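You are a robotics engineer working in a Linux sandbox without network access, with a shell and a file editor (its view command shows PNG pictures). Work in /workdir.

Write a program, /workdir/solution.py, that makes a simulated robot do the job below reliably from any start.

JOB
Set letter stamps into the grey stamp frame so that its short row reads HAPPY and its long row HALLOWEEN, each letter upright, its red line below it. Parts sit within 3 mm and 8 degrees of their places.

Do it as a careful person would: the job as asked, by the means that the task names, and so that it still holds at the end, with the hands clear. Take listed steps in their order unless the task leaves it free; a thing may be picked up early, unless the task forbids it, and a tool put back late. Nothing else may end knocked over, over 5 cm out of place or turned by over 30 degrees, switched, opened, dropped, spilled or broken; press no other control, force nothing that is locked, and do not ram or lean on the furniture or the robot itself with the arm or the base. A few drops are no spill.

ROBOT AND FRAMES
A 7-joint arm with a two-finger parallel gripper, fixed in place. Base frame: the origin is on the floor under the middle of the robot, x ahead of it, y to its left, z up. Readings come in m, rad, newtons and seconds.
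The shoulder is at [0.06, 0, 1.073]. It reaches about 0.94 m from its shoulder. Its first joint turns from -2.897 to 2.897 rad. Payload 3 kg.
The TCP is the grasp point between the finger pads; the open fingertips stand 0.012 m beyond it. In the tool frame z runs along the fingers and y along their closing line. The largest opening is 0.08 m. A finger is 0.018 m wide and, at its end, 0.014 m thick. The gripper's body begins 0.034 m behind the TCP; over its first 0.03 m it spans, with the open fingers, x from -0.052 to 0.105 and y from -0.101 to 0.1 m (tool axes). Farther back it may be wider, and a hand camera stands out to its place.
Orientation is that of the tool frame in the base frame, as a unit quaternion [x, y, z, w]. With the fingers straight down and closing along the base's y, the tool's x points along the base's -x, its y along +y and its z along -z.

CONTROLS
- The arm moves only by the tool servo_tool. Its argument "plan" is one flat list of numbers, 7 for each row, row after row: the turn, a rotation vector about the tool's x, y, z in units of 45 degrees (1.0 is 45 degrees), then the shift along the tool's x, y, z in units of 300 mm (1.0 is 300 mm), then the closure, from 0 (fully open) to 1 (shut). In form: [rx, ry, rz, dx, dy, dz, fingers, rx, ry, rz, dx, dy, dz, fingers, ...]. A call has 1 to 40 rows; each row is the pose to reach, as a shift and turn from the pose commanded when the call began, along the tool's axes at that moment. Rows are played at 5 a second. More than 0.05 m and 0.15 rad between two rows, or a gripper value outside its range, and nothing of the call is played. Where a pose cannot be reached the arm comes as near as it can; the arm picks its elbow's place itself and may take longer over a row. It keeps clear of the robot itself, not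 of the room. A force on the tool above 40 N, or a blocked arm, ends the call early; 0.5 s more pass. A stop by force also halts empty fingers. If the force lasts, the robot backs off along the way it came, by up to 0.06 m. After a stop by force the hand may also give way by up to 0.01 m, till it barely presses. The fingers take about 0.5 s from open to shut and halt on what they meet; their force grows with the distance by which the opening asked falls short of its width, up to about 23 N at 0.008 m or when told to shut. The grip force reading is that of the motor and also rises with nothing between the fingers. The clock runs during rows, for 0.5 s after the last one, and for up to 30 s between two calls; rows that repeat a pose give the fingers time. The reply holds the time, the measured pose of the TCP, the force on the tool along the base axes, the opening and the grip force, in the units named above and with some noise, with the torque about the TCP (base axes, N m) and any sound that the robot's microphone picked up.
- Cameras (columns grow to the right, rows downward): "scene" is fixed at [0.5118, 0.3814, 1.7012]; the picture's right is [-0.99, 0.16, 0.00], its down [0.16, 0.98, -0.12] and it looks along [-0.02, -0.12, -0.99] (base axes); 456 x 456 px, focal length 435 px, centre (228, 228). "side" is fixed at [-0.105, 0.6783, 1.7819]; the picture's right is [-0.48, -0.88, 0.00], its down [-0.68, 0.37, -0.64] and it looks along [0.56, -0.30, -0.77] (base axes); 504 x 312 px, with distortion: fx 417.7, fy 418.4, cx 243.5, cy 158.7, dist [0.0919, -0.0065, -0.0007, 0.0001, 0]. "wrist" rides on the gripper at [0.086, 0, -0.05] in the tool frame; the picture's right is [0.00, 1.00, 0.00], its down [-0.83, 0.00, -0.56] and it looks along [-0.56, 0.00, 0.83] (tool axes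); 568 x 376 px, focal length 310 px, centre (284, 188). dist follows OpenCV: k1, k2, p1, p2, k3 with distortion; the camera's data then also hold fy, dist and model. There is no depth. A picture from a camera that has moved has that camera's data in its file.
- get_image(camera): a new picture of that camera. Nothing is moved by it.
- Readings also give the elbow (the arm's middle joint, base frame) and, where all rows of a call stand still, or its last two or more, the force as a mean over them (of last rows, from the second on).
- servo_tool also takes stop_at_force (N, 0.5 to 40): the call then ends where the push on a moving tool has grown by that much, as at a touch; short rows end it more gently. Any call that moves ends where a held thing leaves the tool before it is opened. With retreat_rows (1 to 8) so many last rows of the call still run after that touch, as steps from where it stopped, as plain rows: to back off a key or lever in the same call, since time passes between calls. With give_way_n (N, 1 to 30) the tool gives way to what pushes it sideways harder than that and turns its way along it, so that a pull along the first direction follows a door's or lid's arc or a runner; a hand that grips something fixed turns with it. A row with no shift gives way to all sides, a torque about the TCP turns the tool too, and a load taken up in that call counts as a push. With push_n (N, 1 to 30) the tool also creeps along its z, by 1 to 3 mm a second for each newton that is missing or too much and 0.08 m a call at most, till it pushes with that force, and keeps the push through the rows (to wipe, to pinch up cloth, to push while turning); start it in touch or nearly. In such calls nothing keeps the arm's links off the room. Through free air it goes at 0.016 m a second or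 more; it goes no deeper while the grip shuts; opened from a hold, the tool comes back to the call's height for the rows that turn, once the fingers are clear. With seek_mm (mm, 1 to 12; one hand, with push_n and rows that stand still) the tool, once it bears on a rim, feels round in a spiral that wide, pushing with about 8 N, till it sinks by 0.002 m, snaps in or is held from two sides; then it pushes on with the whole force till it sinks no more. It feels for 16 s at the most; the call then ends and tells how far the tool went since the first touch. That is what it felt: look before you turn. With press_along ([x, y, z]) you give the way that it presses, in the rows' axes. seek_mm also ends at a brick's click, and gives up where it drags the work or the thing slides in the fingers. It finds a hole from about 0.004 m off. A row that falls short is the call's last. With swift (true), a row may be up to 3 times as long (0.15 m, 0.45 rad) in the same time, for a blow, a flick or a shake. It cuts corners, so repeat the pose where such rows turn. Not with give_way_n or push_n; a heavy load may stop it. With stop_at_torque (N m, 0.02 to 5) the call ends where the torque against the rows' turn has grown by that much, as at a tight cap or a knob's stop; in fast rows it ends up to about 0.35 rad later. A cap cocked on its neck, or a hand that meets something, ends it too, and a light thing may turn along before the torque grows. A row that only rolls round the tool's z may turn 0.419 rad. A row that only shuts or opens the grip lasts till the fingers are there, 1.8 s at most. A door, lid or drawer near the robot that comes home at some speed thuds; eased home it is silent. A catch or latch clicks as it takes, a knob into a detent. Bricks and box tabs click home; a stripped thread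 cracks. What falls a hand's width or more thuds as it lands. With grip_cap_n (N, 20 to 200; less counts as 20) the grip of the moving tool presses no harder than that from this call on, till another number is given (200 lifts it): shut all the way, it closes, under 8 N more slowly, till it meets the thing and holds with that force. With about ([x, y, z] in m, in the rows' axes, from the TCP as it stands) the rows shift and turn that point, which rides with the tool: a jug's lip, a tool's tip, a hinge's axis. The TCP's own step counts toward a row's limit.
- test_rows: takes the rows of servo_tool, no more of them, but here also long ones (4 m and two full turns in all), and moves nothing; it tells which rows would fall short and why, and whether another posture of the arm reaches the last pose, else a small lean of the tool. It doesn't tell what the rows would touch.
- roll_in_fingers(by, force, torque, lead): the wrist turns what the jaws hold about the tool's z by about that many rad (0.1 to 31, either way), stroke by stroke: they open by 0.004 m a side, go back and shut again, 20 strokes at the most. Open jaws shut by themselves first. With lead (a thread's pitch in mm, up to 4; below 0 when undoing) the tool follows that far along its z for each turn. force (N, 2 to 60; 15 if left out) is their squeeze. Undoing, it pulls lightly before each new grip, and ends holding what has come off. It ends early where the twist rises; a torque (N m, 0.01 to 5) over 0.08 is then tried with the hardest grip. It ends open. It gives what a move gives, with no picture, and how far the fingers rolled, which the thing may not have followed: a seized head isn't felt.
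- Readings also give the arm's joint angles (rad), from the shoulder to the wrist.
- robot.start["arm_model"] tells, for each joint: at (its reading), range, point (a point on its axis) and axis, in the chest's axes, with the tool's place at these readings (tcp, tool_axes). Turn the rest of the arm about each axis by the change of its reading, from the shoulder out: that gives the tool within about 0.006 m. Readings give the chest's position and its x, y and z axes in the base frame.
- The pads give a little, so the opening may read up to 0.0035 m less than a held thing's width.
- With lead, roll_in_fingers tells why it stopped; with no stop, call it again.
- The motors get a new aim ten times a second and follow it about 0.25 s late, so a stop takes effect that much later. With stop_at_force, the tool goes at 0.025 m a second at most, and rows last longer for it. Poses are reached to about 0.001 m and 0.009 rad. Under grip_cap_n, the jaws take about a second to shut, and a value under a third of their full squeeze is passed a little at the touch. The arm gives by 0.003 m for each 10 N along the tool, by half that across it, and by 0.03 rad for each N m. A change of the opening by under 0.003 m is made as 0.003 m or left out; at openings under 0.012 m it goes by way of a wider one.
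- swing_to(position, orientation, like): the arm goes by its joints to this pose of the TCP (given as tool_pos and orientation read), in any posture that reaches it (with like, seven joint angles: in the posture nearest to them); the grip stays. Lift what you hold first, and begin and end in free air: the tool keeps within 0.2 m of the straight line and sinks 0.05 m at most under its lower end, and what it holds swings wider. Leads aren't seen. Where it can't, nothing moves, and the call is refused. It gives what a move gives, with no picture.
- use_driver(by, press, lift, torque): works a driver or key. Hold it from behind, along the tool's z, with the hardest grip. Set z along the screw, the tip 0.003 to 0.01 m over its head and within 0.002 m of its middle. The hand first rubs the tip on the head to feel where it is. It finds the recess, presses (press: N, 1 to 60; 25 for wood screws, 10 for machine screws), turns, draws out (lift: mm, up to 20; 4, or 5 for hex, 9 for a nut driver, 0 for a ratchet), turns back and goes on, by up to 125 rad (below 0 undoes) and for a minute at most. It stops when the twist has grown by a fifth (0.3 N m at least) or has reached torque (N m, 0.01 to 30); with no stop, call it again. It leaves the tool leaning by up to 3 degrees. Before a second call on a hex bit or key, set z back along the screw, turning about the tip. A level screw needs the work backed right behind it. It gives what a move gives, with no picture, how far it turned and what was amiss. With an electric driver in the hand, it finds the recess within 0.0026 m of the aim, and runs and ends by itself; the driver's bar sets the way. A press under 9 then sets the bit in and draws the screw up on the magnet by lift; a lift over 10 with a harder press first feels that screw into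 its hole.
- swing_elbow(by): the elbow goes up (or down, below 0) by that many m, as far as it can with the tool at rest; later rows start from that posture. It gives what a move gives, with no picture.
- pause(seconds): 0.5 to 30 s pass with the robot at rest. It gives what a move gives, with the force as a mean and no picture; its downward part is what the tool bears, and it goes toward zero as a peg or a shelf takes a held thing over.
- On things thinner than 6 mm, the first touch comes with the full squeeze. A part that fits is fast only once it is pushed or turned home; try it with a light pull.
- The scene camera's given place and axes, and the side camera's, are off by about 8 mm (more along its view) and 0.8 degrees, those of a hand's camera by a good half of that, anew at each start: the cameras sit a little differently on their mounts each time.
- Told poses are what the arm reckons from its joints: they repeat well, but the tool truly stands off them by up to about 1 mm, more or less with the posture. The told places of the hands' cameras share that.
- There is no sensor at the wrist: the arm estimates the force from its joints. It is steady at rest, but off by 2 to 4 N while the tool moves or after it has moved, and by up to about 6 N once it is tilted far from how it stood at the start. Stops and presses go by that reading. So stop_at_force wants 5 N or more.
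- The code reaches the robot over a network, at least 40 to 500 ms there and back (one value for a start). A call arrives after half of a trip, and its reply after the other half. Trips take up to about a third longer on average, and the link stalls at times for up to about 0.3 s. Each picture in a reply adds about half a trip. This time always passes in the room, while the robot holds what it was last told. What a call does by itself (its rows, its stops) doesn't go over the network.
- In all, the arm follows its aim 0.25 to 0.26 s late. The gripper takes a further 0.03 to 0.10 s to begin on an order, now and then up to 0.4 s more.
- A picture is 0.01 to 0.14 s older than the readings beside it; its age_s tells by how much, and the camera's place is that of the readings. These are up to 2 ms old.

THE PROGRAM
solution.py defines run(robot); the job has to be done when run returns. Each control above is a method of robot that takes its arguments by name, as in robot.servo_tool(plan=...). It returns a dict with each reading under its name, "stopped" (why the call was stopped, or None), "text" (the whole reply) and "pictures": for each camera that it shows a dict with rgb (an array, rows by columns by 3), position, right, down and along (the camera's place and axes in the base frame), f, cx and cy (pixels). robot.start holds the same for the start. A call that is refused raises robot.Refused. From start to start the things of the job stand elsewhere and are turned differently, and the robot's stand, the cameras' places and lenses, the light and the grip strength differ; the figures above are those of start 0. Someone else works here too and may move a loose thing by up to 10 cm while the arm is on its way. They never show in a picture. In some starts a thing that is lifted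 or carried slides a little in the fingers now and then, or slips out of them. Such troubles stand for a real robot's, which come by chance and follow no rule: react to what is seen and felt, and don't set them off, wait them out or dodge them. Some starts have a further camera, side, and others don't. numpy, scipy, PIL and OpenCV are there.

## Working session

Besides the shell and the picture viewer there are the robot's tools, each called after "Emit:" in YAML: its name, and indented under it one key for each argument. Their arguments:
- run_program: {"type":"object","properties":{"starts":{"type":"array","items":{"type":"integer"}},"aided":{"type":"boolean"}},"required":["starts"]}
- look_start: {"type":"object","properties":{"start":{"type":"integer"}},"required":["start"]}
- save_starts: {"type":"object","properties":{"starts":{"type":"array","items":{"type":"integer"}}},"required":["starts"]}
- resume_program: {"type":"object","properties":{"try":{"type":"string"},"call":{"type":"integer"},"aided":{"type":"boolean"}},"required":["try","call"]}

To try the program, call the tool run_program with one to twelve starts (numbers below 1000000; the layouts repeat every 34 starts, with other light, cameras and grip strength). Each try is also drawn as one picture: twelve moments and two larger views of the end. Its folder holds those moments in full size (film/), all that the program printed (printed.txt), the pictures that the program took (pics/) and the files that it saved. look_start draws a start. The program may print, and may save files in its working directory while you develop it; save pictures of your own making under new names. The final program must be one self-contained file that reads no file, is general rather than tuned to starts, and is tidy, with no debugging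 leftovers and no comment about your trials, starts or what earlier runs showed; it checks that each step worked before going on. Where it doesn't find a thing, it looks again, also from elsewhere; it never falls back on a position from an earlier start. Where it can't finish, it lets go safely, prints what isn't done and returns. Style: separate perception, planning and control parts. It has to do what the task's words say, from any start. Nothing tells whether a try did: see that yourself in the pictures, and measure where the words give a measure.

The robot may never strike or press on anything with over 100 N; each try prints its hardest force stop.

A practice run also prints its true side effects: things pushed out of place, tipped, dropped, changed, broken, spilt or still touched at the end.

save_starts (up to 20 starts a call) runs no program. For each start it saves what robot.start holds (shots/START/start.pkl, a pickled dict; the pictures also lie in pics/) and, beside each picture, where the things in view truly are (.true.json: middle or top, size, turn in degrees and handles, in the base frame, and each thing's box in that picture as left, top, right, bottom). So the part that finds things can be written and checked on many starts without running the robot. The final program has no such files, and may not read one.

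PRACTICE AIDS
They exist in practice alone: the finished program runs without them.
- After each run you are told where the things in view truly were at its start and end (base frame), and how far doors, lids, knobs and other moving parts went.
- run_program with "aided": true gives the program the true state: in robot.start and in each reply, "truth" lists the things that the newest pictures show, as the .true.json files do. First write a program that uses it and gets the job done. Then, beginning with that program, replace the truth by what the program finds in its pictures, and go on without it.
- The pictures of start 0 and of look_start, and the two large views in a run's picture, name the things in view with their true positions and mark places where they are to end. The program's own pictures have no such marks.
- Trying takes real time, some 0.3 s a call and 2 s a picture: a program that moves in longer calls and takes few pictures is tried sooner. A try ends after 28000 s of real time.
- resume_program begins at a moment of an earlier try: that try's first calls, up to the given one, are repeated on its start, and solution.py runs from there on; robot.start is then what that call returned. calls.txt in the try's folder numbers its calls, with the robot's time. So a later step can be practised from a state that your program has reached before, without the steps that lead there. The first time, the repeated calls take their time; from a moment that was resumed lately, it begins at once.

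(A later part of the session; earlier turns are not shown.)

View /workdir/runs/010_start0/film.png

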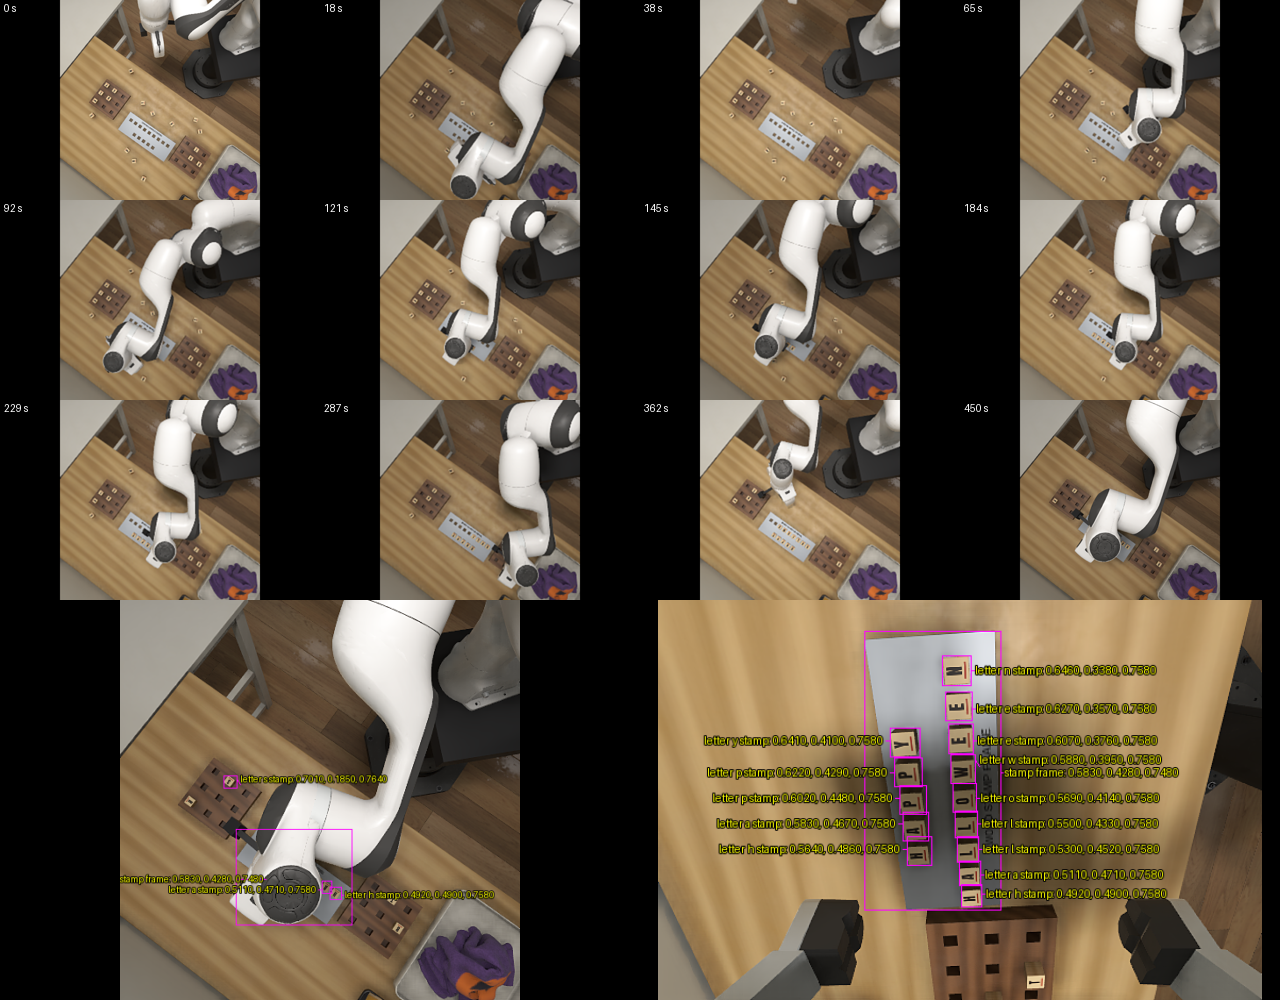

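```bash
cd /workdir; sed -e 's/np.float64//g' runs/010_start0/trace.txt | head -28 | cut -c1-190; echo ...; sed -e 's/np.float64//g' runs/010_start0/trace.txt | grep -E "take slot|TEST|REPLY|SLID|set_down|times" | cut -c1-330; grep lower runs/010_start0/trace.txt | cut -d"'" -f2 | tr '\n' ' '
```

```text
18 27s   calibrate -> (8, [-9.6, 1.2, -0.0, -5.5, -0.6, 2.5], [581.3, 427.8, 754.8])
23 38s   take_overview -> (2, 10)
31 59s   survey -> ('AABEEHHLLNOPPRSTWY', 0)
31 59s take slot 0 H r0.552 tw72 ln-0 z0.7688 sp244 op30 cost 0.00 [0.0, 0.0, 5.0] p-0.0
37 70s   lower -> ('0.6', False, [0.5, -1.0, 0.8])
38 71s   take -> ('open', 0.0196, '[0.1, 0.0, 5.5] p-0.0', [453.1, 387.3, 764.4], (-63.5), [('h', [0.454, 0.386, 0.758], -63.0, 0)])
40 73s   measure_hold -> (['[0.2, -0.0, 4.9] p0.2 f0.73', '[1.1, -0.2, 4.4] p1.2 f0.81'], 'SLID', [([1.3, -0.2, 12.0], 0)])
40 73s move_frame ([0.1, 0.2, 0.4, -1.1], 'share 0.90')
41 79s   lower -> ('2.8', True, [0.3, -0.2, 1.3])
42 80s   insert -> True
44 81s move_frame ([0.2, -0.2, -0.1, 0.5], 'share 0.98')
44 81s   confirm -> [('H', [-0.3, -0.4, -0.4, 0.0, 0.0, 1.8])]
44 81s take slot 1 A r0.784 tw179 ln-0 z0.7688 sp15 op30 cost 0.00 [0.0, -0.0, 5.0] p-0.0
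50 90s   lower -> ('-0.2', False, [0.7, 2.0, 2.2])
51 92s   take -> ('open', 0.0196, '[0.5, 0.0, 4.9] p-0.1', [682.7, 475.9, 764.8], (36.5), [('a', [0.683, 0.476, 0.758], 36.0, 0)])
53 96s   measure_hold -> (['[0.7, 0.3, 4.5] p-0.0 f0.79', '[1.3, 0.2, 4.1] p0.2 f0.79'], '', [([1.6, 0.3, 11.8], 0)])
53 96s move_frame ([-0.2, -0.2, 0.0, -0.1], 'share 0.92')
54 101s   lower -> ('2.3', True, [-0.8, 0.3, 3.0])
55 102s   insert -> True
57 104s move_frame ([0.1, 0.1, 0.2, 0.1], 'share 0.93')
57 104s   confirm -> [('A', [-0.7, 0.4, -0.3, 0.0, 0.0, -10.8])]
57 104s take slot 2 P r0.575 tw154 ln-0 z0.7688 sp221 op30 cost 0.00 [0.0, -0.0, 5.0] p-0.0
63 112s   lower -> ('-0.1', False, [-0.3, 2.6, 0.6])
64 113s   take -> ('open', 0.0196, '[-0.1, -0.0, 5.0] p-0.0', [536.0, 323.1, 763.8], (8.0), [('p', [0.536, 0.323, 0.757], 8.0, 0)])
66 116s   measure_hold -> (['[0.2, 0.1, 4.7] p0.2 f0.62', '[1.2, -0.1, 4.2] p1.0 f0.81'], 'SLID', [([1.1, -0.0, 12.1], 0)])
66 116s move_frame ([0.3, 0.2, -0.1, 0.1], 'share 0.98')
67 121s   lower -> ('2.3', True, [2.0, 0.6, 3.3])
68 122s   insert -> True
...
31 59s take slot 0 H r0.552 tw72 ln-0 z0.7688 sp244 op30 cost 0.00 [0.0, 0.0, 5.0] p-0.0
40 73s   measure_hold -> (['[0.2, -0.0, 4.9] p0.2 f0.73', '[1.1, -0.2, 4.4] p1.2 f0.81'], 'SLID', [([1.3, -0.2, 12.0], 0)])
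44 81s take slot 1 A r0.784 tw179 ln-0 z0.7688 sp15 op30 cost 0.00 [0.0, -0.0, 5.0] p-0.0
57 104s take slot 2 P r0.575 tw154 ln-0 z0.7688 sp221 op30 cost 0.00 [0.0, -0.0, 5.0] p-0.0
66 116s   measure_hold -> (['[0.2, 0.1, 4.7] p0.2 f0.62', '[1.2, -0.1, 4.2] p1.0 f0.81'], 'SLID', [([1.1, -0.0, 12.1], 0)])
70 124s take slot 3 P r0.691 tw122 ln-0 z0.7788 sp108 op25 cost 0.50 [0.0, 0.0, 8.0] p-0.0
79 137s   measure_hold -> (['[0.1, 0.1, 7.4] p-0.1 f0.61', '[1.1, -0.0, 6.8] p0.3 f0.77'], 'SLID', [([1.6, 0.6, 14.8], 0)])
83 145s take slot 4 Y r0.579 tw53 ln-0 z0.7688 sp217 op30 cost 0.00 [0.0, 0.0, 5.0] p-0.0
96 166s take slot 5 H r0.796 tw43 ln5 z0.7688 sp15 op30 cost 0.13 [0.0, 0.0, 5.0] p5.0
109 187s take slot 6 A r0.834 tw188 ln-15 z0.7687 sp10 op30 cost 1.59 [0.0, -0.0, 5.0] p-15.0
121 206s   set_down -> r0.766 tw180 ln-16 z0.7699 sp78
124 210s take slot 6 A r0.768 tw90 ln-0 z0.7688 sp31 op30 cost 0.00 [0.0, 0.0, 5.0] p-0.0
137 232s take slot 7 L r0.476 tw8 ln-0 z0.7688 sp318 op30 cost 0.00 [0.0, -0.0, 5.0] p-0.0
150 253s take slot 8 L r0.731 tw120 ln-0 z0.7788 sp69 op30 cost 0.36 [-0.0, 0.0, 8.0] p-0.0
166 281s take slot 9 O r0.650 tw76 ln-0 z0.7788 sp149 op30 cost 0.42 [0.0, 0.0, 8.0] p-0.0
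179 302s take slot 10 W r0.557 tw95 ln-0 z0.7688 sp239 op30 cost 0.00 [-0.0, 0.0, 5.0] p-0.0
192 323s take slot 11 E r0.519 tw117 ln-0 z0.7688 sp275 op30 cost 0.00 [0.0, 0.0, 5.0] p-0.0
205 344s take slot 12 E r0.817 tw189 ln-10 z0.7687 sp13 op30 cost 1.46 [0.0, -0.0, 5.0] p-10.0
215 357s   measure_hold -> (['[0.1, -0.7, 4.8] p-9.8 f0.73', '[0.8, -0.8, 4.4] p-9.1 f0.89'], 'SLID', [([-1.0, -0.1, 11.6], 0)])
217 364s   set_down -> r0.557 tw180 ln-9 z0.7691 sp266
220 367s take slot 12 E r0.558 tw90 ln-0 z0.7688 sp238 op30 cost 0.00 [0.0, 0.0, 5.0] p-0.0
233 389s take slot 13 N r0.707 tw-63 ln-0 z0.7788 sp92 op30 cost 0.43 [0.0, 0.0, 8.0] p-0.0
234 389s   TEST would fall short: row 12 (row 12: joint 7 at its end (1 is at the shoulder); short by 0.002 m and 0.96 rad; another posture of the arm reaches the last pose)
234 389s take slot 13 N r0.709 tw-62 ln-20 z0.7812 sp54 op30 cost 1.15 [0.0, -0.0, 11.0] p-20.0
235 389s   TEST would fall short: row 12 (row 12: joint 2, 7 at its end (1 is at the shoulder); short by 0.005 m and 1.082 rad; another posture of the arm reaches the last pose)
235 389s take slot 13 N r0.706 tw-63 ln20 z0.7812 sp119 op30 cost 1.15 [0.0, 0.0, 11.0] p20.0
236 389s   TEST would fall short: row 12 (row 12: joint 7 at its end (1 is at the shoulder); short by 0.002 m and 0.82 rad; another posture of the arm reaches the last pose)
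236 389s take slot 13 N r0.707 tw27 ln-0 z0.7788 sp92 op30 cost 1.50 [0.0, 0.0, 8.0] p-0.0
248 409s   set_down -> r0.559 tw-0 ln-0 z0.7718 sp237
251 412s take slot 13 N r0.559 tw-90 ln-0 z0.7688 sp237 op30 cost 0.00 [0.0, 0.0, 5.0] p-0.0
271 450s times {'calibrate': 2.5, 'take_overview': 0.7, 'find_faces': 25.5, 'plan_views': 1.3, 'passage': 0.5, 'survey': 7.0, 'plan_grasp': 2.5, 'lower': 0.2, 'take': 13.2, 'measure_hold': 2.2, 'move_frame': 0.0, 'insert': 2.7, 'confirm': 2.0, 'set_down': 1.0, 'check_frame': 2.3} cpu 42 real 309
0.6 2.8 -0.2 2.3 -0.1 2.3 0.0 2.6 0.2 2.0 -0.6 1.5 0.4 2.8 -0.2 2.1 -0.1 2.3 0.0 14.6 1.7 0.2 1.9 -0.4 2.4 0.7 1.9 0.2 2.5 -0.2 2.3 -0.3 2.1 0.1 1.8 calibrate 
```

```bash
cd /workdir && ls && wc -l src/*.py && cat build.sh && cat devtail.py
```

```text
avg.pkl
build.sh
c0.npy
collect_old.py
data.py
devtail.py
exlib.py
fitglyph.py
geo.py
lib.py
mont.py
pics
reach.py
runs
shots
solution.py
src
start0
survey.py
t1.py
t10.py
t11.py
t12.py
t2.py
t3.py
t4.py
t5.py
t6.py
t7.py
t8.py
t9.py
v
vis.py
  138 src/a_common.py
  191 src/b_view.py
  146 src/c_plates.py
  150 src/d_letters.py
   93 src/e_stamps.py
   85 src/f_overview.py
  100 src/g_bench.py
   79 src/h_kin.py
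   84 src/i_room.py
  154 src/j_plan.py
  110 src/m_control.py
  373 src/p_job.py
 1703 total
cat src/[a-y]_*.py > lib.py
if [ "$1" = final ]; then cp lib.py solution.py; else cat lib.py devtail.py > solution.py; fi
python3 -c "import solution"


# ---- development tracing (not part of the final program) ----
import time as _time, pickle as _pickle, traceback as _tb
_run=run
def run(robot):
    out=open('trace.txt','w'); S=dict(n=0,truth=[],job=None)
    def log(*a):
        out.write('%d %.0fs '%(S['n'],S.get('clock',0))+' '.join(str(x) for x in a)+'\n'); out.flush()
    def mm(p): return np.round(np.asarray(p)*1000,1).tolist()
    def ts(t): return 'r%.3f tw%.0f ln%.0f z%.4f sp%.0f'%(flat_distance(place(t),SHOULDER),twist_of(t)/DEG,lean_of(t)/DEG,t[2,3],spare_reach(t)*1000)
    def hs(h): return '%s p%.1f'%(mm(place(h)),upright_lean(h)/DEG)
    class R:
        Refused=robot.Refused; start=robot.start
        def __getattr__(s,k):
            def f(**kw):
                r=getattr(robot,k)(**kw); S['n']+=1; S['clock']=r.get('clock',S.get('clock',0))
                if r.get('truth'): S['truth']=r['truth']
                if k=='servo_tool' and ((r['stopped'] and 'stop_at_force' not in kw) or any(w in r['text'] for w in ('thud','reach','40 N','left','blocked'))): log('  REPLY',r['text'][:200].replace('\n',' | '),'...',r['text'][-120:].replace('\n',' | '))
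                if k=='test_rows' and 'would fall short' in r and 'row' in str(r['would fall short']): log('  TEST',r['text'][:300].replace('\n',' | '))
                return r
            return f
    def wrapm(owner,name,after=None,before=None):
        g=globals(); f=getattr(owner,name) if owner else g[name]
        def w(*a,**k):
            if before: log(name,before(*a,**k))
            t=_time.process_time(); r=f(*a,**k); T[name]=T.get(name,0)+_time.process_time()-t
            if after: log(' ',name,'->',after(r,*a,**k))
            return r
        setattr(owner,name,w) if owner else g.__setitem__(name,w)
    T={}
    def tr(p):
        c=[t for t in S['truth'] if 'letter' in t['name'] and flat_distance(t['centre'],p)<.03]
        return [(t['name'][7],t['centre'],t['yaw'],t['tilt']) for t in c]
    wrapm(Job,'calibrate',lambda r,j,f:(S.__setitem__('job',j),r and len(r),mm(motion_vector(j.arm.corrections['wrist'])),j.bench and mm(place(j.bench.frame.pose)),np.save('corr.npy',j.arm.corrections['wrist']))[1:4])
    wrapm(Job,'take_overview',lambda r,j:(len(j.bench.overview.racks),len(j.bench.overview.leads)))
    wrapm(Job,'survey',lambda r,j,p:(''.join(sorted(s.letter or '?' for s in j.bench.stamps)),j.bench.missing()))
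    wrapm(Job,'examine',lambda r,j,p,*a:(mm(p),''.join(sorted(s.letter or '?' for s in j.bench.stamps)),j.bench.missing(),[(t['name'][7],t['centre'],t['yaw'],t['tilt']) for t in S['truth'] if t.get('tilt')]))
    wrapm(Job,'take',lambda r,j,s,g,k:('open',j.arm.opening,hs(j.hold),mm(place(s.pose)),round(yaw_of(s.pose)/DEG,1),tr(place(s.pose))),lambda j,s,g,k:'slot %d %s %s op%.0f cost %.2f %s'%(k,s.letter or '?',ts(g.tool),g.opening*1000,g.cost,hs(g.hold)))
    wrapm(Job,'insert',lambda r,j,k:r)
    wrapm(Job,'set_down',lambda r,j:ts(j.arm.pose))
    wrapm(Job,'find_frame',None,lambda j:'')
    wrapm(Job,'check_frame',lambda r,j:j.bench.open_slots())
    wrapm(Job,'confirm',lambda r,j,k:[(s.letter,mm(motion_vector(inv(j.bench.slot_pose(k))@s.pose))) for s in j.bench.stamps_near(j.bench.frame.sockets[k],.012)])
    wrapm(Arm,'lower',lambda r,a,*x,**k:('%.1f'%(r*1000),bool(a.reading['stopped']),a.reading['force']))
    wrapm(Bench,'move_frame',None,lambda b,p:(mm(motion_vector(inv(b.frame.pose)@p)[[0,1,2,5]]),'share %.2f'%S['share']))
    ff=fit_frame; fs=fit_stamp; S['fits']=[]
    def ff2(*a):
        r=ff(*a); S['share']=r[1]; return r
    def fs2(*a):
        r=fs(*a); S['fits']=S['fits'][-1:]+[r]; return r
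    globals().update(fit_frame=ff2,fit_stamp=fs2)
    wrapm(None,'measure_hold',lambda r,v,t,e:(['%s f%.2f'%(hs(inv(t)@p),f) for p,f in S['fits']],'SLID' if np.allclose(t@r,S['fits'][1][0]) else '',[(mm(transform(inv(t),c[1])),c[3]) for c in tr(place(t)) if c[1][2]>.78]))
    wrapm(None,'find_fallen',lambda r,*a:(a[-1],'%.2f'%S['fits'][-1][1],mm(place(S['fits'][-1][0])),S['fits'][-1][0][:3,2].round(2)))
    for n in ('plan_grasp','plan_views','find_faces'): wrapm(None,n)
    wrapm(Obstacles,'passage')
    import builtins
    globals()['print']=lambda *a:(builtins.print('[%d]'%S['n'],*a),log('PRINT',*a))
    t0=_time.time()
    try: _run(R())
    except Exception: log(_tb.format_exc()); raise
    finally: log('times',{k:round(v,1) for k,v in T.items()},'cpu %.0f real %.0f'%(_time.process_time(),_time.time()-t0))
```

```bash
cd /workdir && cat src/a_common.py src/b_view.py src/c_plates.py
```

```text
"""Sets letter stamps into the stamp frame so that it reads HAPPY / HALLOWEEN.

Parts: shapes and geometry, perception, planning, control, and the job that ties them together.
Lengths are in metres, angles in radians, and poses are 4 x 4 matrices in the base frame.
"""
from dataclasses import dataclass, field
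from functools import cached_property, lru_cache
from itertools import chain, islice, product

import cv2
import numpy as np
from numpy.linalg import inv, norm
from scipy import ndimage
from scipy.optimize import least_squares
from scipy.spatial.transform import Rotation

# ======================================================================================
# Shapes and geometry
# ======================================================================================

SHORT_WORD, LONG_WORD = "HAPPY", "HALLOWEEN"
TEXT = SHORT_WORD + LONG_WORD

MM = 0.001
DEG = np.pi / 180
UP = np.array([0.0, 0.0, 1.0])

# A stamp is a cube (the head) on a narrower shank. Its own frame has the origin in the middle
# of the head, z towards the printed face and y towards the top of the letter.
HEAD = 20 * MM
SHANK_WIDTH = 14 * MM
SHANK_LENGTH = 15 * MM
FOOT = HEAD / 2 + SHANK_LENGTH
SOCKET_WIDTH = 14.8 * MM
STAMP_BOXES = np.array([[[0, 0, 0], [HEAD, HEAD, HEAD]],
                        [[0, 0, -HEAD - SHANK_LENGTH], [SHANK_WIDTH, SHANK_WIDTH, SHANK_LENGTH]]]) / 2
STAMP_CORNERS = np.array([centre + half * signs for centre, half in STAMP_BOXES
                          for signs in product((-1, 1), repeat=3)])


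@dataclass(frozen=True, eq=False)
class PlateShape:
    """A slab with sockets. Its own frame has the origin in the middle of its top."""
    half: np.ndarray
    height: float
    sockets: np.ndarray


def socket_row(count, pitch, y):
    return [[(i - (count - 1) / 2) * pitch, y, 0.0] for i in range(count)]


FRAME = PlateShape(np.array([135, 52]) * MM, 16 * MM,
                   np.array(socket_row(len(SHORT_WORD), 27, 28)
                            + socket_row(len(LONG_WORD), 27, -20)) * MM)
RACK = PlateShape(np.array([73, 73]) * MM, 22 * MM,
                  np.vstack([socket_row(3, 47, y) for y in (-47, 0, 47)]) * MM)


def make_pose(position=(0, 0, 0), rotation=None):
    pose = np.eye(4)
    pose[:3, 3] = position
    if rotation is not None:
        pose[:3, :3] = rotation
    return pose


def turn(axis, angle):
    """Rotation matrix about the axis 'x', 'y' or 'z'."""
    i, j = {"x": (1, 2), "y": (2, 0), "z": (0, 1)}[axis]
    matrix = np.eye(3)
    matrix[i, i] = matrix[j, j] = np.cos(angle)
    matrix[j, i] = np.sin(angle)
    matrix[i, j] = -matrix[j, i]
    return matrix


def level_pose(position, yaw):
    return make_pose(position, turn("z", yaw))


def small_motion(vector):
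    """Pose from a shift and a rotation vector."""
    return make_pose(vector[:3], cv2.Rodrigues(np.array(vector[3:6], float))[0])


def motion_vector(pose):
    return np.r_[pose[:3, 3], Rotation.from_matrix(pose[:3, :3]).as_rotvec()]


def place(pose):
    return pose[:3, 3]


def yaw_of(pose):
    return np.arctan2(pose[1, 0], pose[0, 0])


def shifted(pose, shift):
    return make_pose(place(pose) + shift, pose[:3, :3])


def transform(pose, points):
    return np.asarray(points) @ pose[:3, :3].T + place(pose)


def wrap(angle, middle=0.0):
    return (angle - middle + np.pi) % (2 * np.pi) - np.pi + middle


def flat_distance(a, b):
    return norm((np.asarray(a) - b)[..., :2], axis=-1)


def lattice(*spans):
    return np.array(list(product(*spans)), float)


def box_distance(points, half):
    """Signed distance from points to a box about the origin."""
    excess = np.abs(points) - half
    return norm(np.maximum(excess, 0), axis=-1) + np.minimum(excess.max(axis=-1), 0)


@dataclass(eq=False)
class Plate:
    shape: PlateShape
    pose: np.ndarray

    @property
    def sockets(self):
        return transform(self.pose, self.shape.sockets)

    def outside(self, points):
        """How far points are beyond the plate's outline, seen from above."""
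        return box_distance(transform(inv(self.pose), points)[..., :2], self.shape.half)


# ======================================================================================
# Perception: cameras and edges
# ======================================================================================

def told_pose(picture):
    axes = np.array([picture["right"], picture["down"], picture["along"]], float).T
    left, _, right = np.linalg.svd(axes)
    return make_pose(picture["position"], left @ right)


def blurred(image, sigma):
    return cv2.GaussianBlur(image, (0, 0), sigma)


def disc(radius):
    return cv2.getStructuringElement(cv2.MORPH_ELLIPSE, (2 * int(round(radius)) + 1,) * 2)


def sample(image, pixels, interpolation=cv2.INTER_LINEAR):
    """Values of an image at an array of (column, row); zero outside it."""
    flat = np.asarray(pixels, np.float32).reshape(-1, 2)
    width = min(len(flat), 4096)
    rows = np.pad(flat, ((0, -len(flat) % width), (0, 0))).reshape(-1, width, 2)
    values = cv2.remap(image, rows, None, interpolation).reshape(-1, *image.shape[2:])
    return values[:len(flat)].reshape(np.shape(pixels)[:-1] + image.shape[2:])


def peaks(score, floor, radius, count):
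    """(row, column) of the strongest local maxima."""
    cells = np.argwhere((score >= cv2.dilate(score, disc(radius))) & (score > floor))
    cells, found = cells[np.argsort(-score[tuple(cells.T)])], []
    while len(cells) and len(found) < count:
        found.append(tuple(cells[0]))
        cells = cells[norm(cells - cells[0], axis=1) > radius]
    return found


class Grid:
    """A raster on the x-y plane of a pose, centred on it: columns run along x, rows along y."""

    def __init__(self, pose, half, cell):
        self.pose, self.cell = pose, cell
        self.middle = np.round(np.broadcast_to(half, 2) / cell).astype(int)
        self.size = tuple(2 * self.middle + 1)

    def point(self, row, column):
        x, y = (column - self.middle[0]) * self.cell, (row - self.middle[1]) * self.cell
        return transform(self.pose, np.stack([x, y, np.zeros_like(x)], axis=-1))

    def pixel(self, points):
        return transform(inv(self.pose), points)[..., :2] / self.cell + self.middle

    @cached_property
    def points(self):
        return self.point(*np.indices(self.size[::-1]))


class View:
    """A picture with its camera. `correction` leads from the told camera pose to the true one."""

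    def __init__(self, picture, correction):
        self.rgb = np.asarray(picture["rgb"], np.float32)
        self.told = told_pose(picture)
        self.correction = correction
        self.lens = np.array([[picture["f"], 0, picture["cx"] - 0.5],
                              [0, picture["f"], picture["cy"] - 0.5], [0, 0, 1]])
        self.clear = np.zeros(self.rgb.shape[:2], np.float32)
        self.clear[2:-2, 2:-2] = 1

    @property
    def pose(self):
        return self.told @ self.correction

    @cached_property
    def log(self):
        """Log colour, in which a shadow is a mere offset."""
        return np.log(self.rgb + 12)

    @cached_property
    def smooth(self):
        return blurred(self.rgb, 0.6)

    @cached_property
    def edge_field(self):
        """Sharp edges as vectors up to 1 long, at twice the angle of their normals."""
        detail = blurred(self.log, 0.9) - blurred(self.log, 3.5)
        dy, dx = np.gradient(detail, axis=(0, 1))
        tensor = blurred(np.dstack([(dx * dx - dy * dy).mean(axis=2), (2 * dx * dy).mean(axis=2),
                                    (dx * dx + dy * dy).mean(axis=2)]), 1.0)
        return tensor[..., :2] / (cv2.dilate(tensor[..., 2], disc(3))[..., None] + 1e-4)

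    def project(self, points):
        rays = transform(inv(self.pose), points) @ self.lens.T
        return rays[..., :2] / np.maximum(rays[..., 2:], 1e-3)

    def at_height(self, point, z):
        """The point at height z on the line of sight through `point`."""
        eye = place(self.pose)
        return eye + (point - eye) * (z - eye[2]) / (point[2] - eye[2])

    def sees(self, points):
        return sample(self.clear, self.project(points)) > 0.99

    def shows_well(self, point):
        """Whether a stamp's face at this point could be read."""
        around = point + lattice((-HEAD, HEAD), (-HEAD, HEAD), [0])
        return self.sees(around).all() and self.resolution(make_pose(point)).min() > 1.1

    def hide(self, corners, margin):
        """Marks what lies behind a convex body as unseen."""
        hull = cv2.convexHull(np.round(self.project(corners)).clip(-9999, 9999).astype(np.int32))
        cv2.fillConvexPoly(self.clear, hull, 0)
        cv2.polylines(self.clear, [hull], True, 0, 2 * margin + 1)

    def resolution(self, pose):
        """Pixels per millimetre across lines along the pose's y and x axes."""
        pixels = self.project(transform(pose, [[0, 0, 0], [MM, 0, 0], [0, MM, 0]]))
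        steps = pixels[1:] - pixels[0]
        return abs(np.linalg.det(steps)) / (norm(steps, axis=1)[::-1] + 1e-9)

    def rectify(self, image, grid):
        to_camera = (inv(self.pose) @ grid.pose)[:3, [0, 1, 3]]
        to_plane = np.diag([grid.cell, grid.cell, 1.0])
        to_plane[:2, 2] = -grid.middle * grid.cell
        return cv2.warpPerspective(image, self.lens @ to_camera @ to_plane, grid.size,
                                   flags=cv2.INTER_LINEAR | cv2.WARP_INVERSE_MAP)

    def edge_pixels(self, points, directions):
        """Pixels and picture normals of points on straight edges."""
        pixels = self.project(points)
        along = self.project(points + MM * directions) - pixels
        along /= norm(along, axis=-1, keepdims=True) + 1e-9
        return pixels, along[..., ::-1] * [1, -1]


def triangulate(sightings):
    """Where the lines of sight of several (view, point) meet."""
    across, targets = [], []
    for view, point in sightings:
        sight = point - place(view.pose)
        across.append(np.eye(3) - np.outer(sight, sight) / (sight @ sight))
        targets.append(across[-1] @ point)
    return np.linalg.solve(sum(across) + 1e-3 * np.eye(3), sum(targets) + 1e-3 * sightings[0][1])


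class EdgeMatch:
    """For points on a model's edges, the nearest strong edges in a view within `reach` pixels."""

    def __init__(self, view, pose, points, directions, reach):
        pixels, normals = view.edge_pixels(transform(pose, points), directions @ pose[:3, :3].T)
        steps = np.arange(-reach - 0.75, reach + 0.76, 0.25)
        lines = pixels[:, None] + normals[:, None] * steps[:, None]
        along = normals[:, None, ::-1] * [1, -1]
        colour = sum(sample(view.smooth, lines + k * along, cv2.INTER_CUBIC)
                     for k in (-1.5, 0, 1.5)) / 3
        steps = steps[3:-3]
        level = colour.mean(axis=(1, 2))[:, None] + 12
        contrast = norm(colour[:, 6:] - colour[:, :-6], axis=2) / level
        best = np.argmax(contrast * np.exp(-0.5 * (steps / reach) ** 2), axis=1)
        strength = contrast[np.arange(len(best)), best]
        weight = np.maximum(contrast - 0.6 * strength[:, None], 0)
        weight *= np.abs(steps - steps[best, None]) < 1.6
        offset = (weight * steps).sum(axis=1) / (weight.sum(axis=1) + 1e-9)
        self.visible = sample(view.clear, lines[:, [0, -1]]).min(axis=1) > 0.99
        self.found = self.visible & (strength > 0.06)
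        self.view, self.points, self.normals = view, points[self.found], normals[self.found]
        self.pixels = (pixels + normals * offset[:, None])[self.found]

    def errors(self, pose):
        pixels = self.view.project(transform(pose, self.points))
        return ((pixels - self.pixels) * self.normals).sum(axis=1)

    def agreeing(self, pose, tolerance=0.8):
        """Which of the model's points lie on a picture edge."""
        agree = self.found.copy()
        agree[self.found] = np.abs(self.errors(pose)) < tolerance
        return agree


def softened(errors, scale):
    """Residuals whose squares add up to a Cauchy loss."""
    return np.sign(errors) * np.sqrt(np.log1p((errors / scale) ** 2))


def solve(residuals, count):
    """Least squares from zero for `count` unknowns of the order of a thousandth."""
    def in_thousandths(x):
        return residuals(x * 1e-3)
    return least_squares(in_thousandths, np.zeros(count), ftol=1e-4, max_nfev=20).x * 1e-3


# ======================================================================================
# Perception: the frame and the racks
# ======================================================================================

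def masked_correlation(image, valid, template, weight):
    """Normalised correlation over the valid pixels, lowered where much is unseen."""
    def total(picture, kernel):
        return cv2.filter2D(picture, -1, kernel, borderType=cv2.BORDER_CONSTANT)
    weight = weight / weight.sum()
    seen = np.maximum(total(valid, weight), 1e-3)
    mean_i = total(image * valid, weight) / seen
    mean_t = total(valid, template * weight) / seen
    spread_i = total(image * image * valid, weight) / seen - mean_i ** 2
    spread_t = mean_t - mean_t ** 2
    shared = total(image * valid, template * weight) / seen - mean_i * mean_t
    score = shared / np.sqrt((np.maximum(spread_i, 0) + 2e-3) * np.maximum(spread_t, 0.05))
    return score * np.clip(seen / 0.5, 0, 1)


def plate_cue(view, shape):
    """A picture that is high on such a plate: the frame is grey, the racks reddish."""
    red, green, blue = np.moveaxis(view.log, 2, 0)
    return blue - red if shape is FRAME else (red - green) - 0.5 * (green - blue)


@lru_cache
def plate_template(shape, cell):
    points = Grid(np.eye(4), shape.half + 14 * MM, cell).points
    inside = box_distance(points[..., :2], shape.half) < 0
    to_socket = np.abs(points[:, :, None] - shape.sockets).max(axis=3).min(axis=2)
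    if shape is FRAME:
        template, weight = inside & (to_socket > SOCKET_WIDTH / 2), 1 + (to_socket < HEAD / 2)
    else:
        template, weight = inside, to_socket > 0.8 * HEAD
    return template.astype(np.float32), weight.astype(np.float32)


def search_plates(view, shape, centre, half, yaws, cell, count=1):
    """The best places for a level plate within `half` of `centre`, as (score, Plate)."""
    cue, found = plate_cue(view, shape), []
    pixels_per_cell = view.resolution(make_pose(centre)).mean() * cell / MM
    cue = blurred(cue, max(0.4 * pixels_per_cell, 0.3))
    for yaw in yaws:
        grid = Grid(level_pose(centre, yaw), shape.half + 14 * MM + half, cell)
        valid = (view.rectify(view.clear, grid) > 0.99).astype(np.float32)
        score = masked_correlation(view.rectify(cue, grid), valid, *plate_template(shape, cell))
        found += [(score[peak], Plate(shape, level_pose(grid.point(*peak), yaw)))
                  for peak in peaks(score, 0.2, 5, count)]
    best = []
    for score, plate in sorted(found, key=lambda entry: -entry[0]):
        if all(other.outside(place(plate.pose)) > shape.half.min() * 0.8 for _, other in best):
            best.append((score, plate))
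    return best[:count]


def search_plate_near(view, plate, half):
    """The best (score, Plate) close to an expected plate."""
    yaws = yaw_of(plate.pose) + np.arange(-6, 6.1, 1.5) * DEG
    found = search_plates(view, plate.shape, place(plate.pose), half, yaws, 1.5 * MM)
    return found[0] if found else (0.0, plate)


def plates_in_overview(view, shape, heights, count, least_score):
    """Plates anywhere in a wide view, with their tops at one of the heights, best first."""
    yaws = np.arange(0, 360 if shape is FRAME else 90, 10) * DEG
    rough = []
    for z in heights:
        centre = view.at_height(transform(view.pose, UP), z)
        rough += search_plates(view, shape, centre, 0.5, yaws, 6 * MM, count)
    rough.sort(key=lambda entry: -entry[0])
    fine = [search_plate_near(view, plate, 15 * MM) for _, plate in rough[:count]]
    fine.sort(key=lambda entry: -entry[0])
    return [plate for score, plate in fine if score > least_score]


def rectangle_edges(centre, half, fractions_x, fractions_y):
    """Rows of (point, direction) along the sides of a level rectangle."""
    x, y = centre[:2]
    return ([[x + f * half[0], y + side * half[1], 0, 1, 0, 0]
             for side in (-1, 1) for f in fractions_x]
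            + [[x + side * half[0], y + f * half[1], 0, 0, 1, 0]
               for side in (-1, 1) for f in fractions_y])


@lru_cache
def frame_edges():
    rows = rectangle_edges((0, 0), FRAME.half, np.linspace(-0.96, 0.96, 36),
                           np.linspace(-0.9, 0.9, 16))
    for socket in FRAME.sockets:
        rows += rectangle_edges(socket, [SOCKET_WIDTH / 2] * 2, (-0.55, 0, 0.55), (-0.55, 0, 0.55))
    return np.hsplit(np.array(rows, float), 2)


def fit_frame(view, pose, slack=3 * MM):
    """Refines the frame's pose on its edges. Gives the pose and the share of edges that agree."""
    def moved(x):
        return pose @ level_pose(x[:3], x[3])
    change = np.zeros(4)
    widest = max(2.5, view.resolution(pose).max() * slack / MM)
    for reach in (widest, max(widest / 2, 2.5), 2.5):
        match = EdgeMatch(view, moved(change), *frame_edges(), reach)
        change += solve(lambda x: np.r_[softened(match.errors(moved(change + x)), reach / 5),
                                        (change + x) / [slack, slack, slack, 10 * slack]], 4)
    agree, crosswise = match.agreeing(moved(change)), frame_edges()[1][:, 1] > 0
    share = min(agree[part].sum() / max(match.visible[part].sum(), 12)
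                for part in (crosswise, ~crosswise))
    return moved(change), share


def frame_in_overview(view, rough):
    return fit_frame(view, fit_frame(view, rough, 12 * MM)[0], 12 * MM)[0]


def frame_near(view, expected, half):
    """The frame's pose within `half` of the expected one in a view from close by, or None."""
    yaws = yaw_of(expected) + np.arange(-48, 49, 8) * DEG
    for _, plate in search_plates(view, FRAME, place(expected), half, yaws, 4 * MM):
        pose = search_plate_near(view, plate, 10 * MM)[1].pose
        pose, share = fit_frame(view, fit_frame(view, pose, 8 * MM)[0])
        if share > 0.3:
            return pose
    return None


def calibrate_camera(views, poses):
    """The hand camera's correction and the frame's pose, from the frame as seen in each view."""
    matches = [EdgeMatch(view, pose, *frame_edges(), 4) for view, pose in zip(views, poses)]

    def apply(x):
        for view in views:
            view.correction = small_motion(x[:6])
        return poses[0] @ level_pose(x[6:9], x[9])

    def residuals(x, scale):
        frame = apply(x)
        errors = np.concatenate([match.errors(frame) for match in matches])
        return np.r_[softened(errors, scale) * scale, x[:6] / 0.005]
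    state = np.zeros(10)
    for scale in (30, 2):
        state += solve(lambda x: residuals(state + x, scale), 10)
    for reach in (4, 2.5):
        matches = [EdgeMatch(view, apply(state), *frame_edges(), reach) for view in views]
        state += solve(lambda x: residuals(state + x, reach / 4), 10)
    return small_motion(state[:6]), apply(state)
```

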